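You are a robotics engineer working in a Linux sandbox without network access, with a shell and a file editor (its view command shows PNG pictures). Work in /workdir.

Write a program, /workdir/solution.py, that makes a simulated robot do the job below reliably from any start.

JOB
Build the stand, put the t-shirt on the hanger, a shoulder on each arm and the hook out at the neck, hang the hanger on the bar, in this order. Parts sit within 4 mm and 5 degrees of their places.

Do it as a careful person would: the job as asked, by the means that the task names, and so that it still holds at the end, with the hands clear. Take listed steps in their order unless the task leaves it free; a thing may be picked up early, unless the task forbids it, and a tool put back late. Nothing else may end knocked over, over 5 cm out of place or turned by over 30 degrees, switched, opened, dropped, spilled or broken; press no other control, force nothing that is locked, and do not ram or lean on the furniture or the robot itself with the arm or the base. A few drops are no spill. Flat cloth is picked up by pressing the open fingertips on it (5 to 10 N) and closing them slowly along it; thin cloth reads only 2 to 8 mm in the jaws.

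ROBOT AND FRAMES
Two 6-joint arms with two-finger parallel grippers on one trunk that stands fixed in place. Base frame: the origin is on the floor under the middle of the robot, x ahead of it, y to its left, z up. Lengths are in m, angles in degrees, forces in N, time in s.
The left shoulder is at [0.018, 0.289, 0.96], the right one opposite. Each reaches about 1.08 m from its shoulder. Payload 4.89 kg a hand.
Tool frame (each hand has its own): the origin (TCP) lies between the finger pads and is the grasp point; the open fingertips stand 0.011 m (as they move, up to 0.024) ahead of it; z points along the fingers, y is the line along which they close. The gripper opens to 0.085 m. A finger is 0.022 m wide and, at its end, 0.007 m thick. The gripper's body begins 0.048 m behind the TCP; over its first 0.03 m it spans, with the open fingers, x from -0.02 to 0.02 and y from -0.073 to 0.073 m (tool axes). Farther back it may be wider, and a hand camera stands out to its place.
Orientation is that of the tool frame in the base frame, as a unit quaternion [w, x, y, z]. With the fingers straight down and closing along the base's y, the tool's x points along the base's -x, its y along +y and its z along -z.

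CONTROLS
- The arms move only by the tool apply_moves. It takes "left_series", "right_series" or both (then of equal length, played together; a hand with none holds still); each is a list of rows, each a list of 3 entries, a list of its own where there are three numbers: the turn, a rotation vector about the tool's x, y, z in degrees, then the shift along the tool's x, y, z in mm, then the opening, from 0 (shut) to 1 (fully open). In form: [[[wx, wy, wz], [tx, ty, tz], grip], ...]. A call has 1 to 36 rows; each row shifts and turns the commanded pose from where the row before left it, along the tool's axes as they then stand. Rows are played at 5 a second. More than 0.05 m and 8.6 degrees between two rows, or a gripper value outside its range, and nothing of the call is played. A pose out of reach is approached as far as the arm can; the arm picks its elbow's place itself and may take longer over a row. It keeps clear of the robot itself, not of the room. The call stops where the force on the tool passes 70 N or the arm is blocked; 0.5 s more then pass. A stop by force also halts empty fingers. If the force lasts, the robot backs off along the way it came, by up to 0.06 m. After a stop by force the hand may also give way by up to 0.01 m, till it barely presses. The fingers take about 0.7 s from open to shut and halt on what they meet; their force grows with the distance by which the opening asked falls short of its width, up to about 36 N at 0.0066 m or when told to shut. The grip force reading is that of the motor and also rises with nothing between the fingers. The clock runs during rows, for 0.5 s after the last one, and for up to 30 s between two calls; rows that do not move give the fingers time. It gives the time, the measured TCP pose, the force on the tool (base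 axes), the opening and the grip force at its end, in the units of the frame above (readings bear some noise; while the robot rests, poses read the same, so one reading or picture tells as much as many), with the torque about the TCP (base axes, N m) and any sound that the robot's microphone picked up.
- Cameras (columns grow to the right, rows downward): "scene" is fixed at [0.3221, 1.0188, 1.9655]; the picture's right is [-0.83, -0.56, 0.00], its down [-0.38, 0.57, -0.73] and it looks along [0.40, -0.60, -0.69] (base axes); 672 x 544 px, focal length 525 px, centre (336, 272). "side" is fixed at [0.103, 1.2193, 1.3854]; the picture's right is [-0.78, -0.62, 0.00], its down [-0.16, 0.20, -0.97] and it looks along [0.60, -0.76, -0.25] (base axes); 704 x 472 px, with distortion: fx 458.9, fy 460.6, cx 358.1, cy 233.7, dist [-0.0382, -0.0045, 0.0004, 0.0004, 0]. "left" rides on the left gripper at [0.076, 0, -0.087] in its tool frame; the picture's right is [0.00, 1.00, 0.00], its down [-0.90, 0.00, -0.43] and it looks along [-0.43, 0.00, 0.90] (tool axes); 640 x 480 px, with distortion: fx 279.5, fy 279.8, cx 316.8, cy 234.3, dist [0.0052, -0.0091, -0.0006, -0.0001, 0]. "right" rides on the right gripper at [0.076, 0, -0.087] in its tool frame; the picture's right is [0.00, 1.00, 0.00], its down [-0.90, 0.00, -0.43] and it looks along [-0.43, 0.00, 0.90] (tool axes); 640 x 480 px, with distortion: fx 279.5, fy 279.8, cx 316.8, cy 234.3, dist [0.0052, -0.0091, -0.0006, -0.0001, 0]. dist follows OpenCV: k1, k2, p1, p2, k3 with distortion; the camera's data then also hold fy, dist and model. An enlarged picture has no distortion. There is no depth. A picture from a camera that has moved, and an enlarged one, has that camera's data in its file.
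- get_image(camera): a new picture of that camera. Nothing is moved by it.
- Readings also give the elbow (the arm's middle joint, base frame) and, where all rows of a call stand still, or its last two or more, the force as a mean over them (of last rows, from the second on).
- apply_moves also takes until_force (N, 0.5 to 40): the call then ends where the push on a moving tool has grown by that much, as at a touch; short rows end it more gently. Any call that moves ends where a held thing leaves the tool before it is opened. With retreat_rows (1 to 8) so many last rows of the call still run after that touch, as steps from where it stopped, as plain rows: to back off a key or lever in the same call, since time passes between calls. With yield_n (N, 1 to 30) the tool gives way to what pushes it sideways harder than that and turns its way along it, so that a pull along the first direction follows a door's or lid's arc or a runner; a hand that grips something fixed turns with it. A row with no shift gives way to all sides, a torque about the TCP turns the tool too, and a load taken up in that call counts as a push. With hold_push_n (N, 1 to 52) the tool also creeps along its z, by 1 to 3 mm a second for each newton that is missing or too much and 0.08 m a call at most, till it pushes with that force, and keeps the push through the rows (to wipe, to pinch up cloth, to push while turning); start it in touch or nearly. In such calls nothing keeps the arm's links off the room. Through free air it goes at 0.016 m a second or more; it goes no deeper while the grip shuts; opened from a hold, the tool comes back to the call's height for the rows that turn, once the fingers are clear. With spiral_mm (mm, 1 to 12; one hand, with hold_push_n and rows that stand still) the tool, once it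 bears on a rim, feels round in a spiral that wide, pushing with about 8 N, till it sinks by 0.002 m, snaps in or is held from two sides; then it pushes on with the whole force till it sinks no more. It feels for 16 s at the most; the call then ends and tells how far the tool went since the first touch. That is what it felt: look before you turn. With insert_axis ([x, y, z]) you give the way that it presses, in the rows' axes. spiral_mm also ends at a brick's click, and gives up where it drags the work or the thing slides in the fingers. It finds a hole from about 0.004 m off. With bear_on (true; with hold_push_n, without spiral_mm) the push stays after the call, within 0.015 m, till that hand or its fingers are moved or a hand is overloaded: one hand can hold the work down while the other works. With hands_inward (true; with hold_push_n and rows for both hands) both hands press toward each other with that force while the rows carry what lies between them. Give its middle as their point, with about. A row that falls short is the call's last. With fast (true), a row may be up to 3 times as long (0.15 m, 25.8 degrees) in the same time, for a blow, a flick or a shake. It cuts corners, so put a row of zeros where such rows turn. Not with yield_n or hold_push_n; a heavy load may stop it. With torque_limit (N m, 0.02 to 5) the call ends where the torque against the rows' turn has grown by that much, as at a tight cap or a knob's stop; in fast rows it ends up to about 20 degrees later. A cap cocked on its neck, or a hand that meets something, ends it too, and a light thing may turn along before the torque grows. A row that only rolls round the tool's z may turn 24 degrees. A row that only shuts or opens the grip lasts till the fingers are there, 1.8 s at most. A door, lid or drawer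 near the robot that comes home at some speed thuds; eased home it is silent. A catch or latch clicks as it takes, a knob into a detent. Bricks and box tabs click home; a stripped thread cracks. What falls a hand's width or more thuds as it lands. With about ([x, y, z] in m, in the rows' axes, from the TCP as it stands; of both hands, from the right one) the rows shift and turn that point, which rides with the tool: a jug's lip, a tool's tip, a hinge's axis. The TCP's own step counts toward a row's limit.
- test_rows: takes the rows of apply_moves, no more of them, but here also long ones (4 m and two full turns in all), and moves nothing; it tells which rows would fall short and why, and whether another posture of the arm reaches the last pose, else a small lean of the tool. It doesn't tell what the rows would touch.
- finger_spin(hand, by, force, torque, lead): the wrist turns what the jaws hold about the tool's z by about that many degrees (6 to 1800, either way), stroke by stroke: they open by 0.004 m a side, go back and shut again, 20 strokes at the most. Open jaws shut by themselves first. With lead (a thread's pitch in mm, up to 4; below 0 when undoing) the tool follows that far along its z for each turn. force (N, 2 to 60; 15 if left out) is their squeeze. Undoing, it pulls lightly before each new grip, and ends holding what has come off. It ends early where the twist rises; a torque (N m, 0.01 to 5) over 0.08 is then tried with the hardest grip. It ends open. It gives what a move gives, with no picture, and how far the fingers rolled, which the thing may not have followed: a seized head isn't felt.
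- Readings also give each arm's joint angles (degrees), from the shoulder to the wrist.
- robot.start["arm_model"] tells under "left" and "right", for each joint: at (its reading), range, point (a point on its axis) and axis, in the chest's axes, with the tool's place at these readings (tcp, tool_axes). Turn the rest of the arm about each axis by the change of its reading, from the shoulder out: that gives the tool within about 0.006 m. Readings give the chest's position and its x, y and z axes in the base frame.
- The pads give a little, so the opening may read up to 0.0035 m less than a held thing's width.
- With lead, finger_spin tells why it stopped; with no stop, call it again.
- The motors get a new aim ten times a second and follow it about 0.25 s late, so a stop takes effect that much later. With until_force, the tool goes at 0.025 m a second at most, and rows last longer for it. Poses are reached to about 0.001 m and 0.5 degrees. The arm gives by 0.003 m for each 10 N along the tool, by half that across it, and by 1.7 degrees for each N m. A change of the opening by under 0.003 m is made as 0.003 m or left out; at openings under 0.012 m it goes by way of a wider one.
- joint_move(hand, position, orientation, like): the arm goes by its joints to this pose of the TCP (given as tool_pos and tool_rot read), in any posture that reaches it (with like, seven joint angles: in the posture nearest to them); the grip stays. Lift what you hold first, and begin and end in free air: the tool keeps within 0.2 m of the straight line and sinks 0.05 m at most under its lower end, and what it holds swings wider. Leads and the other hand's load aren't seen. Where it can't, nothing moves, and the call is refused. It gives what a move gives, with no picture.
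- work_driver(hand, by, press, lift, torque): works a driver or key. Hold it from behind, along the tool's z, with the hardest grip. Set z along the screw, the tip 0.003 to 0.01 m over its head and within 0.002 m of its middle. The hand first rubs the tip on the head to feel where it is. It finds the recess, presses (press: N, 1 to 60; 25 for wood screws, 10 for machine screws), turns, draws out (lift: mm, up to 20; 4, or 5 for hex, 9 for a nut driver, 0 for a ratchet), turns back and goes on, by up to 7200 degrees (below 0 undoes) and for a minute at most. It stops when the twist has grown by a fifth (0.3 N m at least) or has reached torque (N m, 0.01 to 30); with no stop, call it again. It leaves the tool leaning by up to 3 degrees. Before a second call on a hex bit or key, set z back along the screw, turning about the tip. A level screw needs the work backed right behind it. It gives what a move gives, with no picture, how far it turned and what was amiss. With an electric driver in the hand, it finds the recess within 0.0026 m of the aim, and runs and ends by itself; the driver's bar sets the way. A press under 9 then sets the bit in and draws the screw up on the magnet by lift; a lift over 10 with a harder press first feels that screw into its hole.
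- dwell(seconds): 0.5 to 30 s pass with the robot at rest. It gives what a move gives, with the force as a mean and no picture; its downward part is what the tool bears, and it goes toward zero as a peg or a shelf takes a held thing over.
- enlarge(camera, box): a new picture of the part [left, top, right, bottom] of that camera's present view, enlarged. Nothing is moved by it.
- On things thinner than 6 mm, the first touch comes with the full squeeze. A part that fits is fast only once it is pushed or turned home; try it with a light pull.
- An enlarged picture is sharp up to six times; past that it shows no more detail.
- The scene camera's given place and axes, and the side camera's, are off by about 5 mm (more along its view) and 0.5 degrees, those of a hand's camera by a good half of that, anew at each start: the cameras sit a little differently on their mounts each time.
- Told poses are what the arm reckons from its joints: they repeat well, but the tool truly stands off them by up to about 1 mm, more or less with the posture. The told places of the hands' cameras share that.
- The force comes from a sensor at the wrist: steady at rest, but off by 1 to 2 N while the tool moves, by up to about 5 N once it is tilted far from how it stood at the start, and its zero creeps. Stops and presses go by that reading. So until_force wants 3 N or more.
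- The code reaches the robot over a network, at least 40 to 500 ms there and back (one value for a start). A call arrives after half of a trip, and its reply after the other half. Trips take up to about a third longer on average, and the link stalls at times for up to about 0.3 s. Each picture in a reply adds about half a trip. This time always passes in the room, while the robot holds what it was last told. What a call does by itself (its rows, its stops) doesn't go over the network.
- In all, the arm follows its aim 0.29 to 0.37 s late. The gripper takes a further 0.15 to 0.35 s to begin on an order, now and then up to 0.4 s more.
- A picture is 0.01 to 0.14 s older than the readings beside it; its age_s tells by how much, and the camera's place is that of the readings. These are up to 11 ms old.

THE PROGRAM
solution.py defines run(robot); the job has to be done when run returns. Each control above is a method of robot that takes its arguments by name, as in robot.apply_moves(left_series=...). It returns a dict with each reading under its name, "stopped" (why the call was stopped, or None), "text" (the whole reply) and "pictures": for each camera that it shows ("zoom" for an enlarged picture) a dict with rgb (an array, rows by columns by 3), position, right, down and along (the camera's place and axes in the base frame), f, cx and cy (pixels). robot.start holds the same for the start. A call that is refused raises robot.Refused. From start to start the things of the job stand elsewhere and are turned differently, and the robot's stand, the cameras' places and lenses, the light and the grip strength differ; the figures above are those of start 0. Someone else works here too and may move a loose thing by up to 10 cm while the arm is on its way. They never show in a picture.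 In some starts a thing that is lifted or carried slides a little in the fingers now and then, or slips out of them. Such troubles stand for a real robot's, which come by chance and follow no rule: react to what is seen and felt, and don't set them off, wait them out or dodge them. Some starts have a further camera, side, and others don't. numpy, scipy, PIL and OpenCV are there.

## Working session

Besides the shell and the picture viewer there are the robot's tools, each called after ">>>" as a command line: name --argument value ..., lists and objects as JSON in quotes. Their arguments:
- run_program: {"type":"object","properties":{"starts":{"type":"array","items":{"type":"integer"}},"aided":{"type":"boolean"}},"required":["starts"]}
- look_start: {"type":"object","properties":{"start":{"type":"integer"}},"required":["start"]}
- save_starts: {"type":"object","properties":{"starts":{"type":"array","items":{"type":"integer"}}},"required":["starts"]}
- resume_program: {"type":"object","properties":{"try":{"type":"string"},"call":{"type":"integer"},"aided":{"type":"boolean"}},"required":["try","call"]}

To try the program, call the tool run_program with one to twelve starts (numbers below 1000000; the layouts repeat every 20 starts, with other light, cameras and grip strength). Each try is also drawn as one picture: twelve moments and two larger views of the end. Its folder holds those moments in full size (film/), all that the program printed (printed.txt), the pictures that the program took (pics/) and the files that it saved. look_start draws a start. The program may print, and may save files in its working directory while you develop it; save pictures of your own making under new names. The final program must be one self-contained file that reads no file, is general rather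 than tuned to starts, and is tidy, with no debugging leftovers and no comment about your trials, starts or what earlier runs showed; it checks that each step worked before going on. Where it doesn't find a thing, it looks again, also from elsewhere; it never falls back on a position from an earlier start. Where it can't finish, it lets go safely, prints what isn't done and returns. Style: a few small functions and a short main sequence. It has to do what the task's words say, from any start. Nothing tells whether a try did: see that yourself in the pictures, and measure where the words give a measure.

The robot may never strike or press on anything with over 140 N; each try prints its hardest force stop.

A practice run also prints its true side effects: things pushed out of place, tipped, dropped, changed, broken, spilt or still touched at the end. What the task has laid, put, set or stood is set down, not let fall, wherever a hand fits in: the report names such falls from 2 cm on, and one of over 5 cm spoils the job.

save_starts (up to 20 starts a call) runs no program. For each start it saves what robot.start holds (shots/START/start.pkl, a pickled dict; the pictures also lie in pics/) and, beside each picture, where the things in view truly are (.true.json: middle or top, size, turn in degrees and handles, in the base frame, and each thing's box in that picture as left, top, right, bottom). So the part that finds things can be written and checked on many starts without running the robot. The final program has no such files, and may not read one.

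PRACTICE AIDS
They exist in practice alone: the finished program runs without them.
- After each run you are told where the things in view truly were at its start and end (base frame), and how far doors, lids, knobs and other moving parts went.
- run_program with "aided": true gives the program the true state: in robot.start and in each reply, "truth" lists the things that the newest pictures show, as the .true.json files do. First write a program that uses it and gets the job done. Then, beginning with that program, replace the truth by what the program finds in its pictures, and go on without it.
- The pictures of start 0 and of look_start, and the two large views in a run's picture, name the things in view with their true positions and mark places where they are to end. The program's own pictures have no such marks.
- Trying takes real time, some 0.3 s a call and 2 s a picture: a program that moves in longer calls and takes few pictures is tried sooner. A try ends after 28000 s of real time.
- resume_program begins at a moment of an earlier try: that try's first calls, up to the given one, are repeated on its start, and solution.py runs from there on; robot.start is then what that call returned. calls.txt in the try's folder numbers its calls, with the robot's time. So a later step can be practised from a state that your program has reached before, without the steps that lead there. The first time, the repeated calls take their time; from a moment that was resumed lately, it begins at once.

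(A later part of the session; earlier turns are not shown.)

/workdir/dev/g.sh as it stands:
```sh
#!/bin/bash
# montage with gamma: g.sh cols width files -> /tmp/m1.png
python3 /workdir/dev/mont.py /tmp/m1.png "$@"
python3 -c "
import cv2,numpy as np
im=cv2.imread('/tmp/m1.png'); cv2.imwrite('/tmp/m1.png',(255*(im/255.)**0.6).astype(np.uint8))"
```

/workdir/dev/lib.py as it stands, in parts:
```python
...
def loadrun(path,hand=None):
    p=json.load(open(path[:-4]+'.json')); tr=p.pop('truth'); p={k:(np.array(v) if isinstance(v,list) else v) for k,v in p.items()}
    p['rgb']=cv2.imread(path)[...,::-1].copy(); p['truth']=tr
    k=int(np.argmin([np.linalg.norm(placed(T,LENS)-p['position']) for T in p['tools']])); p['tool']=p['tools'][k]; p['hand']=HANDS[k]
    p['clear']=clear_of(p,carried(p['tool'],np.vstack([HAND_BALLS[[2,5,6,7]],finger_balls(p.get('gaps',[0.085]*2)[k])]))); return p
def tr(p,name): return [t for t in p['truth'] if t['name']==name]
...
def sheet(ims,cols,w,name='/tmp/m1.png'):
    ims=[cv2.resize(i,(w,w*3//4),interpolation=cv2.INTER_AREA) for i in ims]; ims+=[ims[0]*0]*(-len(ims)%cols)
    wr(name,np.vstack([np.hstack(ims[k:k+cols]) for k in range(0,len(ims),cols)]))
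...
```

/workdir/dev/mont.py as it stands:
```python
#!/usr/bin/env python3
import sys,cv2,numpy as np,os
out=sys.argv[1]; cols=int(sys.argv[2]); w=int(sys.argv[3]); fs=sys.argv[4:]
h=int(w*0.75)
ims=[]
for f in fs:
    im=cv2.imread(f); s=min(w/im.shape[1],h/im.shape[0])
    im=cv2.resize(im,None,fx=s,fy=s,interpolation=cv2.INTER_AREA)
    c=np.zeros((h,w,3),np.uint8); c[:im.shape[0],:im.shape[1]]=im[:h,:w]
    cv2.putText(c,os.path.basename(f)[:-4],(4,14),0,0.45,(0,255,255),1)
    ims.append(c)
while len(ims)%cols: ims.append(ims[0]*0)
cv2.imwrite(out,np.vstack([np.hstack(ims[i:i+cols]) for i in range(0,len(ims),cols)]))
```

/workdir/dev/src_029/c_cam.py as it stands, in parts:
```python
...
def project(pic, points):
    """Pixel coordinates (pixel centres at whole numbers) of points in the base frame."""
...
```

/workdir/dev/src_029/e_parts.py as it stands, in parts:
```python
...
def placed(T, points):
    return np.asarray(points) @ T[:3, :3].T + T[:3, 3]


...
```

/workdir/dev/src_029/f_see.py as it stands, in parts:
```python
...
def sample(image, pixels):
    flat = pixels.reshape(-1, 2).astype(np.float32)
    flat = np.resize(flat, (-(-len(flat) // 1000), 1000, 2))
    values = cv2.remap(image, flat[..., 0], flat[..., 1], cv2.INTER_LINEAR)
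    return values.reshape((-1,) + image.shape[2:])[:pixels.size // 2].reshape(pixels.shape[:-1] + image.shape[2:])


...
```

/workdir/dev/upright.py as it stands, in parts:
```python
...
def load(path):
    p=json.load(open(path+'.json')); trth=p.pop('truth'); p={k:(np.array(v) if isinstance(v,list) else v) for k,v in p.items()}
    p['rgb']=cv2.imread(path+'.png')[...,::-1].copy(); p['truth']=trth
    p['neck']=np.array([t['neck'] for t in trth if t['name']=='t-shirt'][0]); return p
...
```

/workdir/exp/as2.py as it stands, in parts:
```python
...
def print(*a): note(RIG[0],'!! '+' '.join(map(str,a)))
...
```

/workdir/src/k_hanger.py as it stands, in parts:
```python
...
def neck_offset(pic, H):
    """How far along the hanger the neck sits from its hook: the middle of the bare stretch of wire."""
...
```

```bash
cd /workdir && grep -l "== left head" runs/*/log.txt; cat runs/026_start$(ls runs | grep ^026 | while read d; do grep -q "== left head" runs/$d/log.txt && echo ${d#026_start}; done | head -1)/log.txt | cut -c1-170 | tail -50; cat dev/fake.py dev/patch.py
```

```text
runs/019_start99/log.txt
runs/022_start24/log.txt
runs/022_start26/log.txt
runs/024_start20/log.txt
runs/024_start24/log.txt
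runs/025_start24/log.txt
runs/026_start39/log.txt
runs/026_start40/log.txt
runs/026_start44/log.txt
[10:35:07 t=440.6]   pecks -10.7 
[10:35:18 t=448.9] == right tube [1,0,0] y-90 t180 home z 1.0748 F [-0.3 -0.5  2.3]
[10:35:24 t=455.2]   not at its place: hook [1,0,-0] y-163 t2 found 1 
[10:35:37 t=469.9] pick right hook 0.89 err [2,0,-0] y-161 t2 gap 0.0268 
[10:36:12 t=503.5]   mouth [-0.1,2.0,-0.0] end [-1.3,1.0,1.6] 0.9deg #57:69 59 69 63 76 75 76 82
[10:36:23 t=516.1]   pecks -9.4 
[10:36:50 t=538.6]   hook yaw 81.4 want 88.7 [5,-0,2] y92 t6 home z 1.1093 F [-0.5  0.3  2. ] 58
[10:36:59 t=545.3]   hook yaw 88.0 want 88.7 [6,1,2] y98 t6 #66:58
[10:37:03 t=549.8] == left hook [3,-3,3] y98 t6 
[10:37:36 t=591.6] pick left hook 0.75 err [-1,-3,-0] y-163 t2 gap 0.0268 
[10:38:07 t=625.9]   mouth [1.5,-4.5,-0.6] end [2.2,-2.3,1.4] 0.7deg #67:57 77 56 83 69 83 67 86
[10:38:20 t=640.2]   pecks -10.7 
[10:38:49 t=662.9]   hook yaw -93.6 want -91.3 [1,-2,3] y-98 t6 home z 1.1102 F [-0.1 -0.1  2.9] 54
[10:38:57 t=669.3]   hook yaw -95.3 want -91.3 [-1,-2,2] y-96 t6 #76:60
[10:39:05 t=676.0]   hook yaw -93.0 want -91.3 [1,-2,2] y-92 t5 #77:61
[10:39:09 t=680.5] == right hook [2,2,2] y-92 t5 
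[10:39:22 t=697.4] pick right head 0.83 err [3,0,0] y-165 t0 gap 0.0248 
[10:39:59 t=730.5]   mouth [0.5,3.6,-1.0] end [-3.5,0.0,0.1] 1.7deg #78:75 58 74 61 83 52 86 54
[10:40:13 t=743.3]   pecks -9.7 
[10:40:26 t=751.3] == left head [0,-4,-1] y-132 t0 home z 1.3732 F [-0.3  1.   1.4]
[10:40:39 t=768.8] pick left head 0.80 err [1,-1,0] y-109 t0 gap 0.0245 
[10:41:14 t=802.7]   mouth [0.2,-4.2,0.1] end [-0.6,-0.6,1.8] 1.5deg #86:65 51 71 62 84 63 88 69
[10:41:27 t=816.0]   pecks -9.8 
[10:41:40 t=824.6] == right head [-0,2,-1] y-133 t0 home z 1.3741 F [-0.5 -0.7  3.3]
[10:43:16 t=931.3] pick right bar 0.91 err [-10,2,0] y-17 t11 gap 0.0151 
[10:43:53 t=969.7]   mouth [1.1,4.8,-0.9] end [-0.1,-0.0,-0.0] 1.0deg #94:74 86 66 70 88 88
[10:44:04 t=979.7]   mouth [-0.8,-3.6,1.6] end [-5.1,-2.2,-2.6] 0.8deg #100:78 57 78 63 86 76 93 82
[10:44:11 t=987.7]   pecks -9.9 
[10:44:15 t=991.4]   pecks -6.0 dT [-0.03 -0.02 -0.07] 
[10:44:41 t=1021.1] pick left knob 0.91 err [-0,-0,-0] y86 t85 gap 0.0248 home z 1.4166 F [-0.7  0.   1. ]
[10:44:54 t=1033.3]   mouth [0.4,2.0,0.8] end [0.1,0.7,-0.4] 1.0deg #108:75 62 73 67 88 65 89 74
[10:45:05 t=1045.0]   pecks -6.2 
[10:45:17 t=1050.6]    stop stopped in row 24 (left hand): the force on the tool changed by as much as was asked; the commanded pose now l ['heard: snap'] 
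[10:45:42 t=1080.0] pick right knob 0.92 err [-0,-1,-0] y30 t85 gap 0.0248 home z 1.4321 F [-0.8  0.3  1.8]
[10:45:58 t=1093.7]   mouth [-14.2,-0.9,1.5] end [0.8,0.2,-0.3] 0.6deg #116:50 47 58 53 89 77 89 85
[10:46:05 t=1098.2]   mouth [-14.4,-0.9,1.0] end [-1.1,-0.6,0.7] 0.8deg #124:56 53 60 60 85 73 88 83
[10:46:18 t=1110.8]   pecks -6.4 
[10:46:37 t=1118.7]    stop stopped in row 25 (right hand): the force on the tool changed by as much as was asked; the commanded pose now  ['heard: snap'] 
[10:46:46 t=1126.8] end base[939,-61,751]y-91t0 hook[938,165,1117]y95t8 head[929,140,1409]y-132t2 tube[935,140,1240]y-50t178 tube[926,-260,1240]y-92t178 hook[930,-285,111
[10:46:50 t=1131.7]   hook yaw -1.1 want -1.3 [17,224,316] y-93 t6 #132:42
[10:46:50 t=1131.7] rail [ 0.9218 -0.0607  1.423 ] -1.1 [0.923, -0.061, 1.424] 
[10:47:09 t=1155.9] pick left hanger 1.00 err [1,1,1] y-86 t90 gap 0.0068 #133:84
[10:47:11 t=1155.9] measured [2.1,-0.0,-3.0] [ 0.      3.1675 -0.    ] lean 12 #134:73
[10:47:27 t=1170.0] q gaps 0.0065 0.0445 F [-0.7 -1.1  0.3] neckR [564,-226,597] tcp [-108,-4,106] FL [-1.8099 -1.0484 -2.0187] TL [-0.2282  0.0839  0.2412] hanger [-4,-3
[10:47:38 t=1178.9] r gaps 0.0065 0.0049 F [-1.1  0.9  2.2] neckR [535,-223,508] tcp [-32,0,47] FL [-2.4227 -3.0629 -1.483 ] TL [0.057  0.1031 0.3762] hanger [-4,-2,2] ti
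[10:47:50 t=1189.4] measured [-2.3,-0.0,0.9] [ 0.      2.6606 -0.    ] lean -20 #135:68
[10:47:52 t=1189.4] z gaps 0.0268 0.0049 F [-1.  -0.5  0. ] neckR [510,280,522] tcp [-32,-1,45] FL [-1.8668  0.5191 -0.7717] TL [-0.0706 -0.1267  0.2372] hanger [-0,-1,2]
[10:47:57 t=1194.3] s gaps 0.0268 0.0049 F [-1.1 -0.6  0.6] neckR [694,491,149] tcp [-32,-1,45] FL [-1.034   0.553  -0.1227] TL [-0.004  -0.0463  0.1022] hanger [-1,-1,1]
[10:48:05 t=1198.5] t gaps 0.0268 0.0049 F [-0.7 -0.2  4.6] neckR [666,491,130] tcp [-32,-1,45] FL [-1.3304  0.2237 -0.3606] TL [-0.0026 -0.0776  0.1612] hanger [-1,1,2] 
[10:48:22 t=1207.3] w gaps 0.0268 0.0248 F [-0.5 -0.2  1.1] neckR [666,488,252] sl ['-84,470,-691', '-118,499,-704', '-73,442,-704', '-138,554,-704'] 
"""kinematic dry run of solution.py: python3 dev/fake.py START"""
import sys,pickle,json,glob,numpy as np,os,time
src=open('/workdir/solution.py').read(); G={}; exec(compile(src,'solution.py','exec'),G)
from scipy.spatial.transform import Rotation
os.makedirs('/tmp/fk',exist_ok=True); os.chdir('/tmp/fk')
if os.path.exists('log.txt'): os.remove('log.txt')
G['keep']=lambda *a: None
if os.path.exists('/workdir/dev/patch.py'): exec(open('/workdir/dev/patch.py').read(),G)
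class Fake:
    class Refused(Exception): pass
    def __init__(s,n):
        s.n=n
        s.start=pickle.load(open(f'/workdir/shots/{n}/start.pkl','rb'))
        th={}
        for f in glob.glob(f'/workdir/shots/{n}/pics/*.true.json'):
            for x in json.load(open(f))['things']: th[(x['name'],tuple(x['centre']))]=x
        s.start['truth']=list(th.values()); s.now=dict(s.start); s.now['text']=''
        for t in s.start['truth']:
            if t['name']=='t-shirt': t['neck']=[0.627,0.178,1.085]
        s.T={h:G['Rig'](s).pose(h) for h in ('left','right')}; s.calls=0; s.width={'left':0.002,'right':0.002}
    def apply_moves(s,**a):
        s.calls+=1
        for h in s.T:
            for w,t,g in a.get(h+'_series',[]):
                assert np.linalg.norm(w)<8.6*(3 if a.get('fast') else 1)+1e-6 and np.linalg.norm(t)<50*(3 if a.get('fast') else 1)+1e-6
                s.T[h]=s.T[h]@G['frame'](np.array(t)/1000,Rotation.from_rotvec(np.radians(w)).as_matrix())
                s.now[h+'_finger_gap']=max(s.width[h],g*0.085)
            if a.get(h+'_series') and a.get('insert_axis'): s.T[h]=s.T[h]@G['frame'](np.array(a['insert_axis'])*G.get('SINK',0.013))
            q=G['joints_for'](h,s.T[h])
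            if G['slack'](q)<0: sys.stderr.write(f'{s.n} {h} t={s.now["clock"]} bad {q}\n')
            x,y,z,w=Rotation.from_matrix(s.T[h][:3,:3]).as_quat()
            s.now[h+'_tool_rot']=[w,x,y,z]; s.now[h+'_tool_pos']=list(s.T[h][:3,3])
            if q is not None: s.now[h+'_joint angles']=list(np.insert(q,2,0))
        s.now['clock']=round(s.now['clock']+0.7+0.2*max(len(a.get(h+'_series',[])) for h in s.T),1)
        return dict(s.now)
    def dwell(s,seconds): s.now['clock']+=seconds; return dict(s.now)
    def get_image(s,camera): return dict(s.now,pictures=s.start['pictures'])
    def enlarge(s,camera,box): return dict(s.now,pictures={'zoom':s.start['pictures'][camera]})
np.set_printoptions(precision=3,suppress=True,linewidth=200)
for n in sys.argv[1:]:
    import io,contextlib,traceback
    buf=io.StringIO(); r=Fake(int(n)); t0=time.time()
    try:
        with contextlib.redirect_stdout(buf): G['run'](r)
        print(n,'ok',r.now['clock'],'calls',r.calls,'cpu',round(time.time()-t0),buf.getvalue()[-1400:])
    except Exception as e:
        print(n,buf.getvalue()[-1400:]); tb=traceback.extract_tb(e.__traceback__); print(" > ".join(f"{f.name}:{f.lineno}" for f in tb[1:]), repr(e)[:200])
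NAMES={'joiner':'tube joiner','hook':'side hook','head':'post head','knob':'end knob','tube':'steel tube','bar':'top bar','eye':'top bar','hanger':'hanger'}
def true_parts(th):
    out=[]
    for kind,name in list(NAMES.items())[:6]:
        for t in th:
            if t['name']!=name: continue
            c=np.array(t['centre']); y=t['yaw']
            if kind=='tube': T=frame(c,turn(Z,wrap(y+90,180)))@frame(-0.1675*X,turn(Y,90))
            elif kind=='bar': T=frame(c-0.008*Z,turn(Z,y))
            elif kind=='hook': T=frame([*(c-0.025*heading(y))[:2],TABLE],turn(Z,y))@RESTS[kind][0]
            elif kind=='knob': T=frame([*(c+0.016*heading(y))[:2],TABLE],turn(Z,y+180))@RESTS[kind][0]
            else: T=frame([*c[:2],TABLE])
            out.append(Part(kind,T))
    return out
class _V:
    def __init__(s,*a): s.share={'cloth':np.zeros((9,9))}
    def figure(s,*a): return 0,0
    def peak(s,*a):
        b=[t for t in TH if t['name']=='rail base'][0]; return 1,frame([*b['centre'][:2],0.732],turn(Z,b['yaw']+180))
    def point(s,p): c=[t for t in TH if t['name']=='t-shirt'][0]['centre']; return np.array([[c[0]+a,c[1]+b,0.732] for a in (-.05,0,.05) for b in (-.06,0,.06)])
TopView=_V
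_survey=survey; _inspect=inspect
def survey(rig,attempt=0):
    global TH,small_parts,rods
    TH=rig.robot.start['truth']; parts=rig.loose or true_parts(TH)
    small_parts=lambda v:[p for p in rig.loose or parts if p.kind not in LONG]; rods=lambda v:[p for p in rig.loose or parts if p.kind in LONG]
    _survey(rig,attempt)
def edge_fit(pics,T,*a,**k): return 1,T
class _F: cost=0
def _ls(f,x,**a): r=_F(); r.x=x; return r
class optimize: least_squares=staticmethod(_ls)
def clear_of(*a): return None
_co=close_on
def close_on(rig,hand,kind,T):
    rig.robot.width[hand]=0.0075 if kind=='hook' and abs(rig.pose(hand)[2,2])<0.5 else WIDTH[kind]
    _co(rig,hand,kind,T)
    G=np.linalg.inv(rig.held[hand].pose); print(f'{kind[:2]}{hand[0].upper()}{G[2,3]*1000:.0f}/{np.degrees(np.arccos(np.clip(-G[2,2],-1,1))):.0f}'+('r' if G[2,0]>0.5 else ''),end=' ')
_sd=set_down
def set_down(rig,hand): print('RELAY',end=' '); _sd(rig,hand)
def press_on(*a): return True
DRY=1
def slide_home(rig,hand,place,way): place(way); let_go(rig,hand)
_tv=views_of
def views_of(rig,hand,point,count):
    r=_tv(rig,hand,point,count); print('v'+'/'.join(f"{yaw_of(point-p['position']):.0f}^{np.degrees(np.arcsin(unit(p['position']-point)[2])):.0f}" for p in r),end=' '); return r
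def zoom_on(rig,camera,point,size): return camera in HANDS and camera_at(rig,camera,rig.pose(camera))


def note_hanger(rig,view): pass
if 'tell' in globals():
    import builtins; print=builtins.print
    def tell(rig,m): pass
    def note(rig,m):
        if '!!' in m or 'travel' in m: print(m)
    def keep(*a): pass
    _play=Rig.play
    def _pl(s,paths,*a,**k):
        if 'bar' in s.fixed:
          worst=(1,)
          for i in range(len(next(iter(paths.values())))):
            q={h:joints_for(h,paths[h][i]) if h in paths else s.joints(h) for h in HANDS}
            for h in HANDS:
                if slack(q[h])<0: print('SLACK',h,s.now['clock'],i,q[h]); return _play(s,paths,*a,**k)
            for h in paths:
                r=Room(s,h,load=NOTHING,beside=arm_balls(OTHER[h],q[OTHER[h]],s.gap(OTHER[h]),NOTHING),without=['shirt']+s.loose); c=r.clearances(q[h]).min(1)[1:]
                c[0]=min(c[0],distances(arm_balls(h,q[h],s.gap(h),load_of(s,h)),r.things).min())
                worst=min(worst,(round(c.min(),3),h,int(c.argmin()),i))
          if worst[0]<0.015: print('CLOSE',float(worst[0]),*worst[1:],end='; ')
        return _play(s,paths,*a,**k)
    Rig.play=_pl
    Rig.force=lambda s,h: np.array([0,0,s.now['clock']*10])
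    _mom=moment
    def moment(rig,name): print(f'<{name} {rig.now["clock"]:.0f}>',end=' ')
    def tension(rig): return 15
```

```bash
cd /workdir && for s in 26 41 54; do grep -B3 -A1 "left the tool" runs/018_start$s/log.txt | cut -c1-200; echo; done; head -30 runs/024_start59/log.txt | cut -c1-200; ls runs/024_start59/miss*; grep -B3 -A8 "hook slipped" runs/025_start24/log.txt | cut -c1-200
```

```text
chest position: [-0.0001, -0.0001, 0.9599]
chest axes: [[1.0, 0.0, 0.0], [0.0, 1.0, 0.0], [0.0, 0.0, 1.0]]
heard: thud
stopped in row 3 (right hand): the held thing left the tool; the commanded pose is now the measured one
[01:35:41 t=374.3]    origin [ 1.0238 -0.2622  0.969 ] truth {'name': 'tube joiner', 'centre': [0.931, 0.134, 1.07], 'size': [0.025, 0.025, 0.076], 'yaw': 103.0, 'tilt': 0, 'foot_top_z': [1.032, 1.108

[01:39:06 t=567.9] released {'name': 'post head', 'centre': [0.565, -0.014, 0.732], 'size': [0.025, 0.025, 0.072], 'yaw': -84.0, 'tilt': 88, 'foot_top_z': [0.715, 0.75]} base [{'name': 'rail base', 'c
[01:39:27 t=572.0] post head right pick 10 0.3175281509237827
[01:39:31 t=578.8] picked 5 None gap 0.0
[01:39:32 t=580.2] lifted stopped in row 4 (left hand): the held thing left the tool; the commanded pose is now the measured one gap 0.0
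[01:39:32 t=580.2] handover ease 0.9508650477060041

chest axes: [[1.0, 0.0, 0.0001], [0.0, 1.0, 0.0], [-0.0001, 0.0, 1.0]]
heard: thud
hardest press of base, trunk or arm so far: 42 N
stopped in row 3 (left hand): the held thing left the tool; the commanded pose is now the measured one
[01:34:44 t=311.9]    origin [0.9109 0.2866 1.0279] truth {'name': 'tube joiner', 'centre': [0.89, 0.358, 0.732], 'size': [0.025, 0.025, 0.076], 'yaw': -170.0, 'tilt': 90, 'foot_top_z': [0.715, 0.748]

[07:50:37 t=1.4] cal -1.7,0.7,-0.3 #1:0.73
[07:50:39 t=2.5] cal -1.9,1.2,6.1 #2:0.69
[07:51:31 t=43.9] pick right tube 0.95 err [-1,2,0] y-107 t90 gap 0.0156 
[07:52:10 t=73.8]   mouth [3.2,-1.0,-2.1] end [1.6,0.5,1.2] 1.1deg #3:0.75 #4:0.72 #5:0.60 #6:0.64
[07:52:23 t=83.9]   pecks -11.1 
[07:52:33 t=91.4] == left tube [-1,-0,0] y-48 t180 home z 0.7311 F [ 0.  -1.7  1.7]
[07:52:51 t=109.1] pick right tube 0.94 err [-1,2,0] y-107 t90 gap 0.0153 
[07:53:13 t=126.0] !! the tube is not seen where it should be; trying again #7:0.86 #8:0.74 #9:0.72 #10:0.76
[07:54:07 t=167.3]   not at its place: tube [-0,0,0] y50 t90 found 0 
[07:54:50 t=206.7] pick right tube 0.94 err [-1,2,0] y-107 t90 gap 0.0153 
[07:55:10 t=222.8] !! the tube is not seen where it should be; trying again #11:0.87 #12:0.73 #13:0.74 #14:0.73
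[07:56:17 t=280.1] pick right tube 0.75 err [-12,-1,0] y-75 t90 gap 0.0156 
[07:56:40 t=297.0]   mouth [10.4,-2.4,0.1] end [3.6,-5.4,-8.9] 0.9deg #15:0.86 #16:0.72 #17:0.70 #18:0.82
[07:56:53 t=307.8]   pecks -9.6 
[07:57:06 t=315.1] == right tube [1,-2,-1] y111 t0 home z 0.7337 F [ 0.  -1.8  0.1]
[07:57:24 t=333.3] pick left joiner 0.90 err [-1,0,0] y-12 t0 gap 0.0249 #19:0.75 #20:0.27
[07:57:41 t=346.4]   mouth [1.2,-0.9,-3.0] end [1.4,-1.0,-2.0] 0.2deg #21:0.76 #22:0.68 #23:0.88 #24:0.78
[07:57:54 t=356.0]   pecks -9.7 
[07:58:03 t=362.5] == left joiner [-1,-0,0] y20 t0 home z 1.0305 F [ 0.3 -1.3  0.5]
[07:58:18 t=379.1] pick right joiner 0.79 err [-38,-159,0] y-112 t0 gap 0.0201 #25:0.46
[07:58:18 t=379.1] !! the right hand missed the joiner; trying again 
[07:59:37 t=446.2]   not at its place: joiner [12,-16,-26] y-112 t0 found 1 #26:0.70
[07:59:49 t=457.5] pick right joiner 0.95 err [-1,-0,0] y-112 t0 gap 0.0237 #27:0.68
[08:00:02 t=467.0]   mouth [-1.8,2.5,-2.5] end [0.4,-0.2,-1.0] 0.7deg #28:0.74 #29:0.72 #30:0.85 #31:0.85
[08:00:17 t=477.9]   pecks -9.6 
[08:00:27 t=484.4] == right joiner [1,-1,0] y-107 t0 home z 1.0307 F [-1.6 -1.2  0.7]
[08:00:35 t=492.4]   not at its place: tube [-47,35,0] y50 t90 found 0 
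[08:01:14 t=527.6] pick right tube 0.96 err [-2,2,0] y-107 t90 gap 0.0153 
[08:01:57 t=561.4]   mouth [1.4,0.6,-1.5] end [2.1,0.4,1.3] 0.1deg #32:0.89 #33:0.73 #34:0.66 #35:0.61
[08:02:10 t=571.8]   pecks -10.8 
runs/024_start59/miss167.json
runs/024_start59/miss167.png
runs/024_start59/miss446.json
runs/024_start59/miss446.png
runs/024_start59/miss492.json
runs/024_start59/miss492.png
[09:23:24 t=495.6] == left hook [1,-2,2] y92 t6 
[09:26:01 t=511.1]    stop stopped in row 5 (left hand): the held thing left the tool; the commanded pose is now the measured one [] 
[09:26:01 t=511.1] pick left hook 0.90 err [-2,1,-0] y-19 t2 gap 0.0 
[09:26:01 t=511.1] !! the hook slipped; trying again 
[09:28:14 t=546.1] pick left hook 0.85 err [-3,-0,3] y29 t173 gap 0.0271 
[09:28:49 t=578.9]   mouth [0.1,-1.4,-1.5] end [2.2,-3.3,-2.1] 2.3deg #62:64 80 68 82 66 78 70 85
[09:29:02 t=592.0]   pecks -10.4 
[09:29:34 t=613.9]   hook yaw -102.3 want -89.4 [-4,0,9] y-95 t173 home z 1.1081 F [-0.7  2.7  8. ] 43
[09:29:38 t=617.7] == right hook [3,1,10] y-95 t173 
[09:29:52 t=634.2] pick right head 0.82 err [2,1,0] y-86 t0 gap 0.0247 
[09:30:32 t=667.0]   mouth [0.3,2.7,-0.7] end [-0.2,0.5,0.8] 0.9deg #71:76 68 78 69 79 74 83 75
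[09:30:46 t=680.4]   pecks -9.7 
```

```bash
cd /workdir && dev/g.sh 3 640 runs/024_start59/miss*.png runs/026_start44/miss*.png runs/026_start39/miss254.png
```

```text
(no output)
```

View /tmp/m1.png

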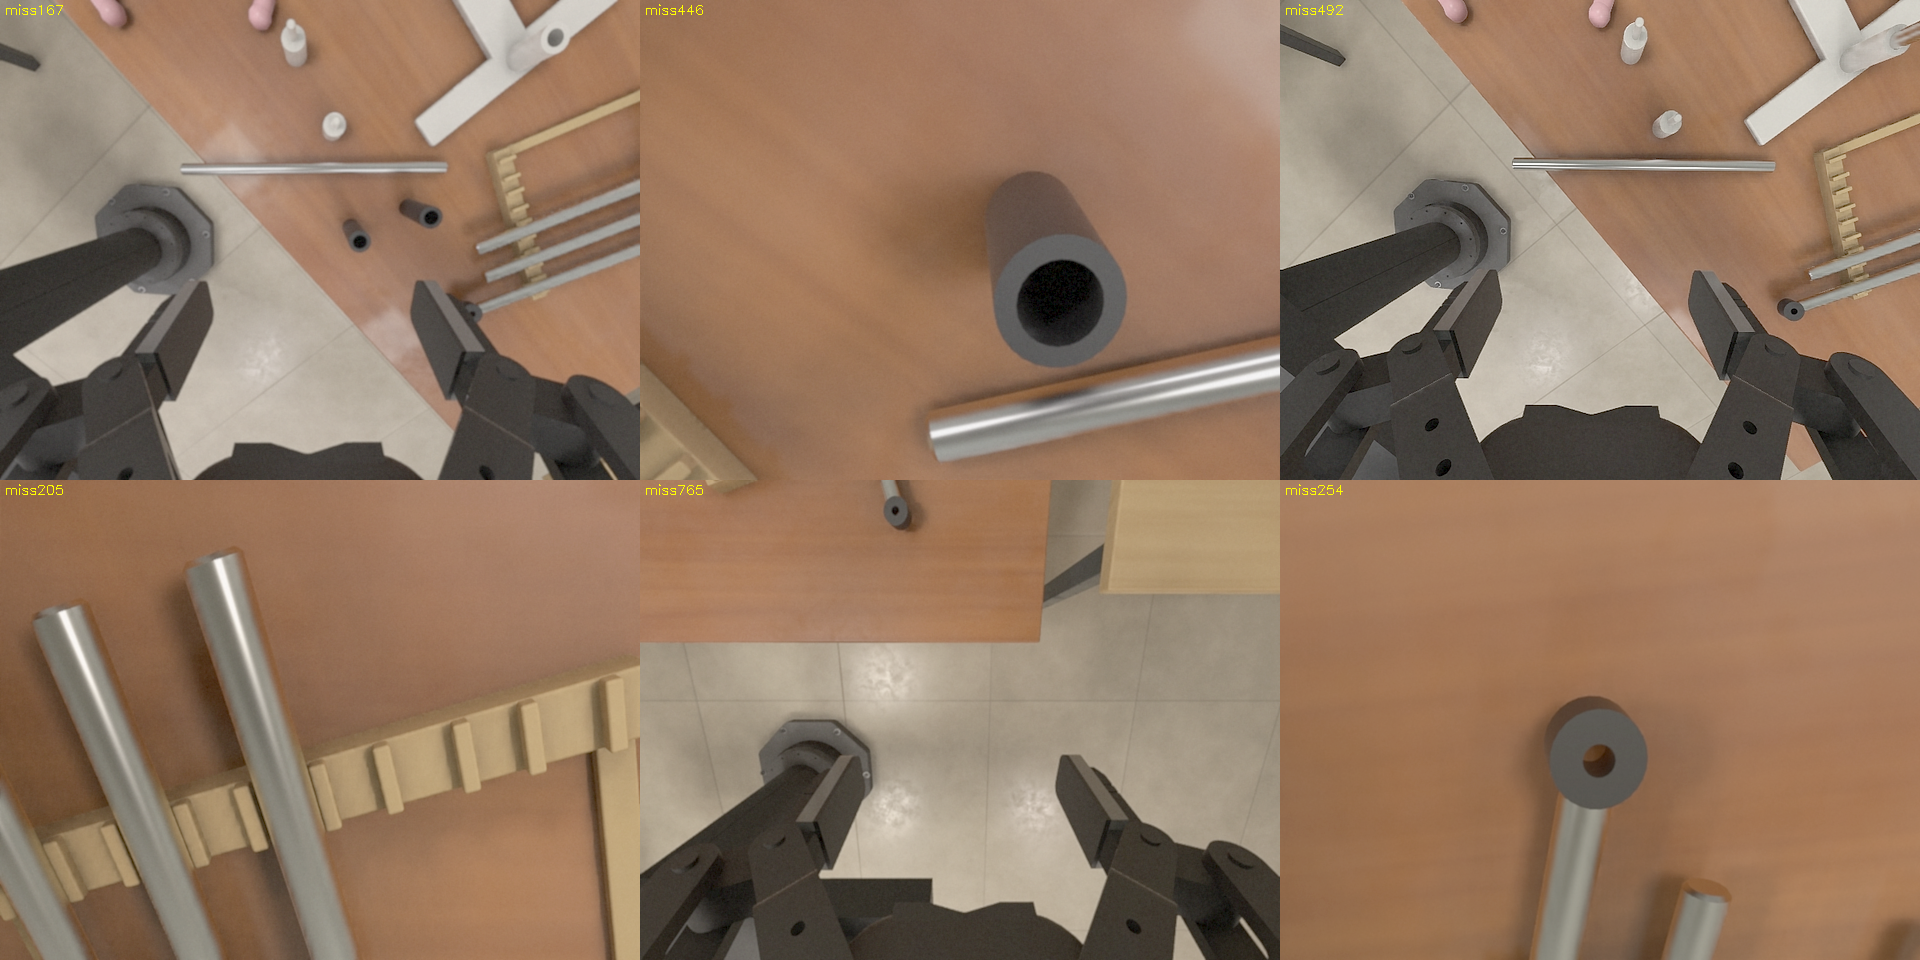

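```bash
cd /workdir && ls runs/026_start39/film; grep "end base" runs/026_start{39,40,44}/log.txt; python3 -c "
import cv2; im=cv2.imread('runs/026_start39/film.png'); print(im.shape)"; python3 -c "
import json; d=json.load(open('shots/0/pics/000_scene.true.json')); print(d.keys()); print({k:v for k,v in d.items() if k!='things'}); [print(t) for t in d['things']]"
```

```text
00_0s.png
01_54s.png
02_91s.png
03_145s.png
04_226s.png
05_327s.png
06_435s.png
07_584s.png
08_720s.png
09_873s.png
10_1028s.png
11_1208s.png
runs/026_start39/log.txt:[10:46:46 t=1126.8] end base[939,-61,751]y-91t0 hook[938,165,1117]y95t8 head[929,140,1409]y-132t2 tube[935,140,1240]y-50t178 tube[926,-260,1240]y-92t178 hook[930,-285,1118]y-93t6 head[919,-260,1409]y-133t2 bar[923,-61,1424]y89t2 knob[927,140,1448]y163t2 knob[918,-260,1448]y-170t2 home z 1.4317 F [-0.7  0.   3.9]
runs/026_start40/log.txt:[10:43:11 t=883.1] end base[857,92,751]y-95t0 tube[875,292,1240]y-6t180 hook[833,-132,1117]y-99t6 head[836,-108,1409]y-55t0 tube[837,-108,1240]y-79t180 hook[877,317,1118]y87t6 head[874,292,1409]y74t0 bar[855,92,1424]y85t0 knob[836,-108,1448]y-158t0 knob[874,292,1448]y165t0 home z 1.4317 F [0.3 2.1 1.5]
runs/026_start44/log.txt:[10:48:35 t=1030.2] end base[903,53,751]y-89t0 tube[890,253,1240]y-10t177 hook[896,279,1117]y91t8 head[884,-146,1409]y109t3 tube[893,-146,1240]y-83t177 hook[898,-172,1117]y-94t8 head[881,253,1409]y-70t3 bar[881,53,1424]y90t3 knob[879,253,1448]y169t3 knob[882,-146,1448]y-163t3 home z 1.4286 F [-2.3  1.4  5. ]
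(1000, 1280, 3)
dict_keys(['time_s', 'things'])
{'time_s': 0.0}
{'name': 'rail base', 'centre': [0.857, 0.092, 0.751], 'size': [0.44, 0.26, 0.062], 'yaw': -95.0, 'tilt': 0, 'foot_top_z': [0.72, 0.782], 'box': [278, 272, 431, 400]}
{'name': 'steel tube', 'centre': [0.738, -0.258, 0.746], 'size': [0.016, 0.016, 0.335], 'yaw': -75.0, 'tilt': 90, 'foot_top_z': [0.737, 0.755], 'box': [394, 262, 494, 288]}
{'name': 'steel tube', 'centre': [0.761, -0.339, 0.746], 'size': [0.016, 0.016, 0.335], 'yaw': -75.0, 'tilt': 90, 'foot_top_z': [0.737, 0.755], 'box': [400, 247, 496, 271]}
{'name': 'tube joiner', 'centre': [0.641, -0.144, 0.758], 'size': [0.025, 0.025, 0.076], 'yaw': 121.0, 'tilt': 0, 'foot_top_z': [0.72, 0.796], 'box': [450, 293, 462, 315]}
{'name': 'side hook', 'centre': [0.751, 0.409, 0.731], 'size': [0.077, 0.027, 0.023], 'yaw': 107.0, 'tilt': 2, 'foot_top_z': [0.718, 0.743], 'box': [322, 408, 335, 433]}
{'name': 'post head', 'centre': [0.58, 0.334, 0.756], 'size': [0.025, 0.025, 0.072], 'yaw': -23.0, 'tilt': 0, 'foot_top_z': [0.72, 0.792], 'box': [394, 419, 405, 440]}
{'name': 'steel tube', 'centre': [0.75, -0.299, 0.746], 'size': [0.016, 0.016, 0.335], 'yaw': -75.0, 'tilt': 90, 'foot_top_z': [0.737, 0.755], 'box': [397, 254, 495, 279]}
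{'name': 'steel tube', 'centre': [0.772, -0.38, 0.746], 'size': [0.016, 0.016, 0.335], 'yaw': -75.0, 'tilt': 90, 'foot_top_z': [0.737, 0.755], 'box': [402, 239, 498, 263]}
{'name': 'tube joiner', 'centre': [0.595, -0.09, 0.758], 'size': [0.025, 0.025, 0.076], 'yaw': 6.0, 'tilt': 0, 'foot_top_z': [0.72, 0.796], 'box': [456, 310, 469, 332]}
{'name': 'side hook', 'centre': [0.598, 0.137, 0.731], 'size': [0.077, 0.027, 0.023], 'yaw': -121.0, 'tilt': 2, 'foot_top_z': [0.718, 0.743], 'box': [414, 370, 439, 386]}
{'name': 'post head', 'centre': [0.575, 0.261, 0.756], 'size': [0.025, 0.025, 0.072], 'yaw': 61.0, 'tilt': 0, 'foot_top_z': [0.72, 0.792], 'box': [409, 399, 420, 420]}
{'name': 'top bar', 'centre': [0.783, -0.42, 0.746], 'size': [0.427, 0.027, 0.016], 'yaw': 15.0, 'tilt': 8, 'foot_top_z': [0.736, 0.756], 'box': [393, 228, 512, 260]}
{'name': 'end knob', 'centre': [0.626, 0.056, 0.732], 'size': [0.025, 0.025, 0.032], 'yaw': 62.0, 'tilt': 85, 'foot_top_z': [0.718, 0.746], 'box': [424, 348, 436, 359]}
{'name': 'end knob', 'centre': [0.639, 0.269, 0.732], 'size': [0.025, 0.025, 0.032], 'yaw': 76.0, 'tilt': 85, 'foot_top_z': [0.718, 0.746], 'box': [384, 398, 397, 411]}
{'name': 't-shirt', 'centre': [0.629, 0.54, 0.755], 'corners': [[0.532, 0.633, 0.734], [0.536, 0.516, 0.745], [0.648, 0.42, 0.723], [0.738, 0.557, 0.723]], 'top_z': 0.824, 'own_corners': [[0.596, 0.523, 0.734], [0.562, 0.552, 0.721], [0.607, 0.495, 0.721], [0.542, 0.607, 0.721]], 'lies_open': 0.15, 'neck': [0.671, 0.555, 0.722], 'box': [298, 441, 382, 544]}
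{'name': 'hanger', 'centre': [0.955, 0.56, 0.742], 'size': [0.367, 0.005, 0.198], 'yaw': -83.0, 'tilt': 90, 'foot_top_z': [0.74, 0.745], 'box': [197, 382, 295, 501]}
```

View /workdir/runs/026_start39/film.png

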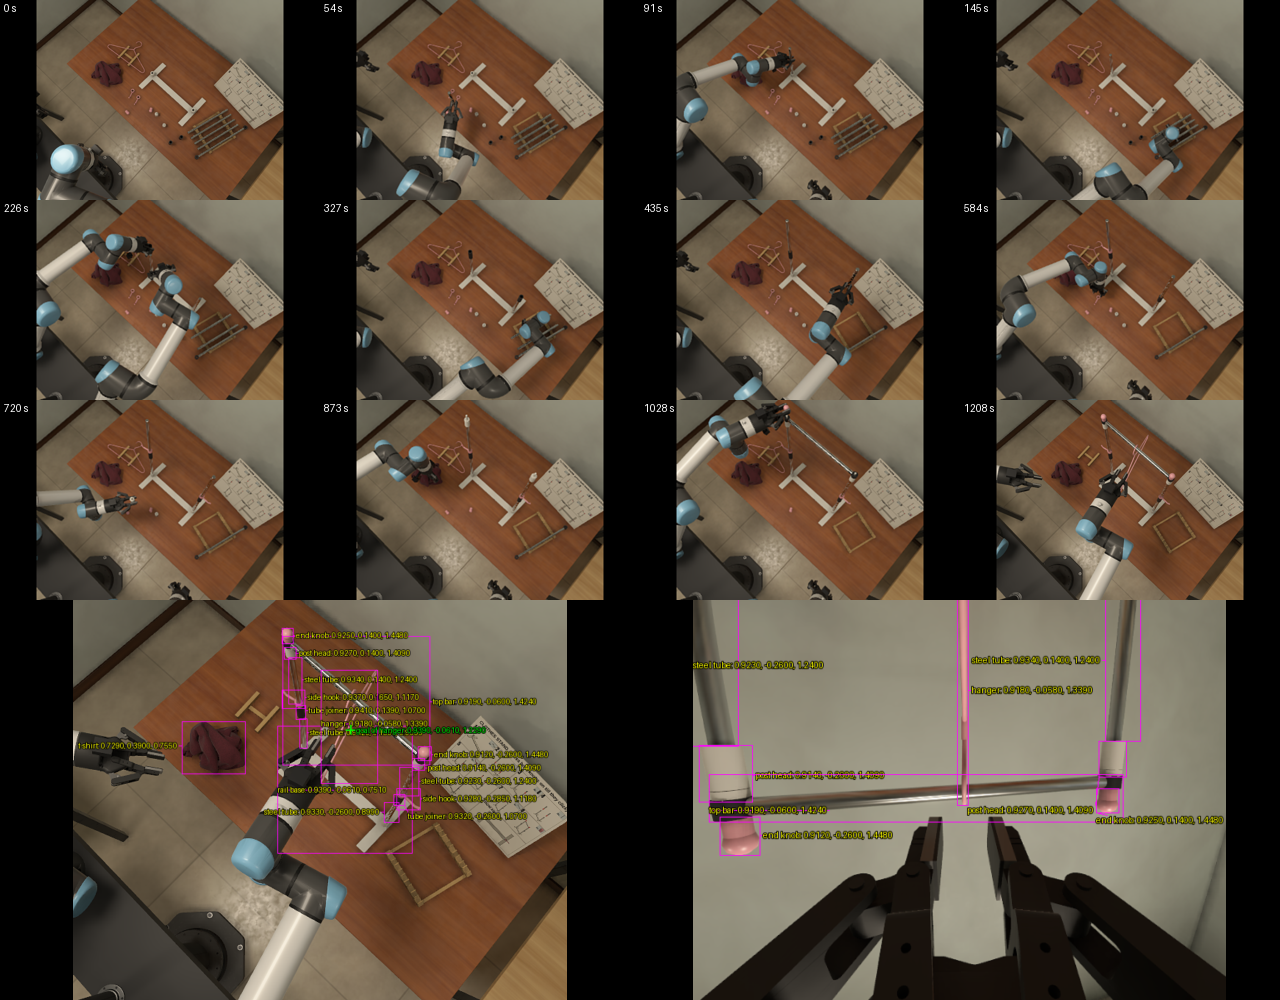

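```bash
cd /workdir && grep -H " off " runs/029_start*/log.txt | cut -c1-140; python3 - <<'EOF'
import sys; sys.path.insert(0,'/workdir/dev')
from lib import *
ims=[]
for f in sorted(glob.glob('runs/029_start*/z[0-9][0-9]*.png')):
    p=loadrun(f); H=p['H']
    z,x=np.mgrid[110:-235:-1,-230:230]/1000
    im=sample(p['rgb'],project(p,placed(H,np.stack([x,0*x,z],-1))))
    im=(255*(im/255.)**0.6).astype(np.uint8).copy()
    N=(np.array(tr(p,'t-shirt')[0]['neck'])-H[:3,3])@H[:3,:3]
    cv2.circle(im,(int(N[0]*1000+230),int(110-N[2]*1000)),4,(0,255,0),-1)
    cv2.putText(im,f'{f[14:-4]} {neck_offset(p,H):.3f} {N[0]:.3f}',(5,20),0,0.7,(255,255,0),2); ims.append(im)
sheet(ims,4,460)
EOF
```

```text
runs/029_start201/log.txt:[13:23:43 t=244.5] off 0.032 true 0.044 edge -0.230 
runs/029_start201/log.txt:[13:26:31 t=259.8] off 0.016 true 0.022 edge -0.230 
runs/029_start201/log.txt:[13:28:20 t=275.3] off 0.010 true 0.012 edge -0.214 
runs/029_start215/log.txt:[13:17:11 t=232.1] off 0.023 true 0.071 edge -0.202 
runs/029_start215/log.txt:[13:22:28 t=246.9] off 0.014 true 0.027 edge -0.232 
runs/029_start217/log.txt:[13:27:35 t=283.0] off 0.026 true 0.034 edge -0.234 
runs/029_start217/log.txt:[13:29:36 t=299.6] off 0.013 true 0.016 edge -0.230 
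runs/029_start219/log.txt:[13:21:30 t=236.5] off 0.028 true 0.037 edge -0.210 
runs/029_start219/log.txt:[13:25:14 t=251.2] off 0.001 true 0.001 edge -0.218 
runs/029_start228/log.txt:[13:22:13 t=249.6] off 0.023 true 0.029 edge -0.228 
runs/029_start228/log.txt:[13:25:36 t=265.4] off 0.003 true 0.001 edge -0.224 
```

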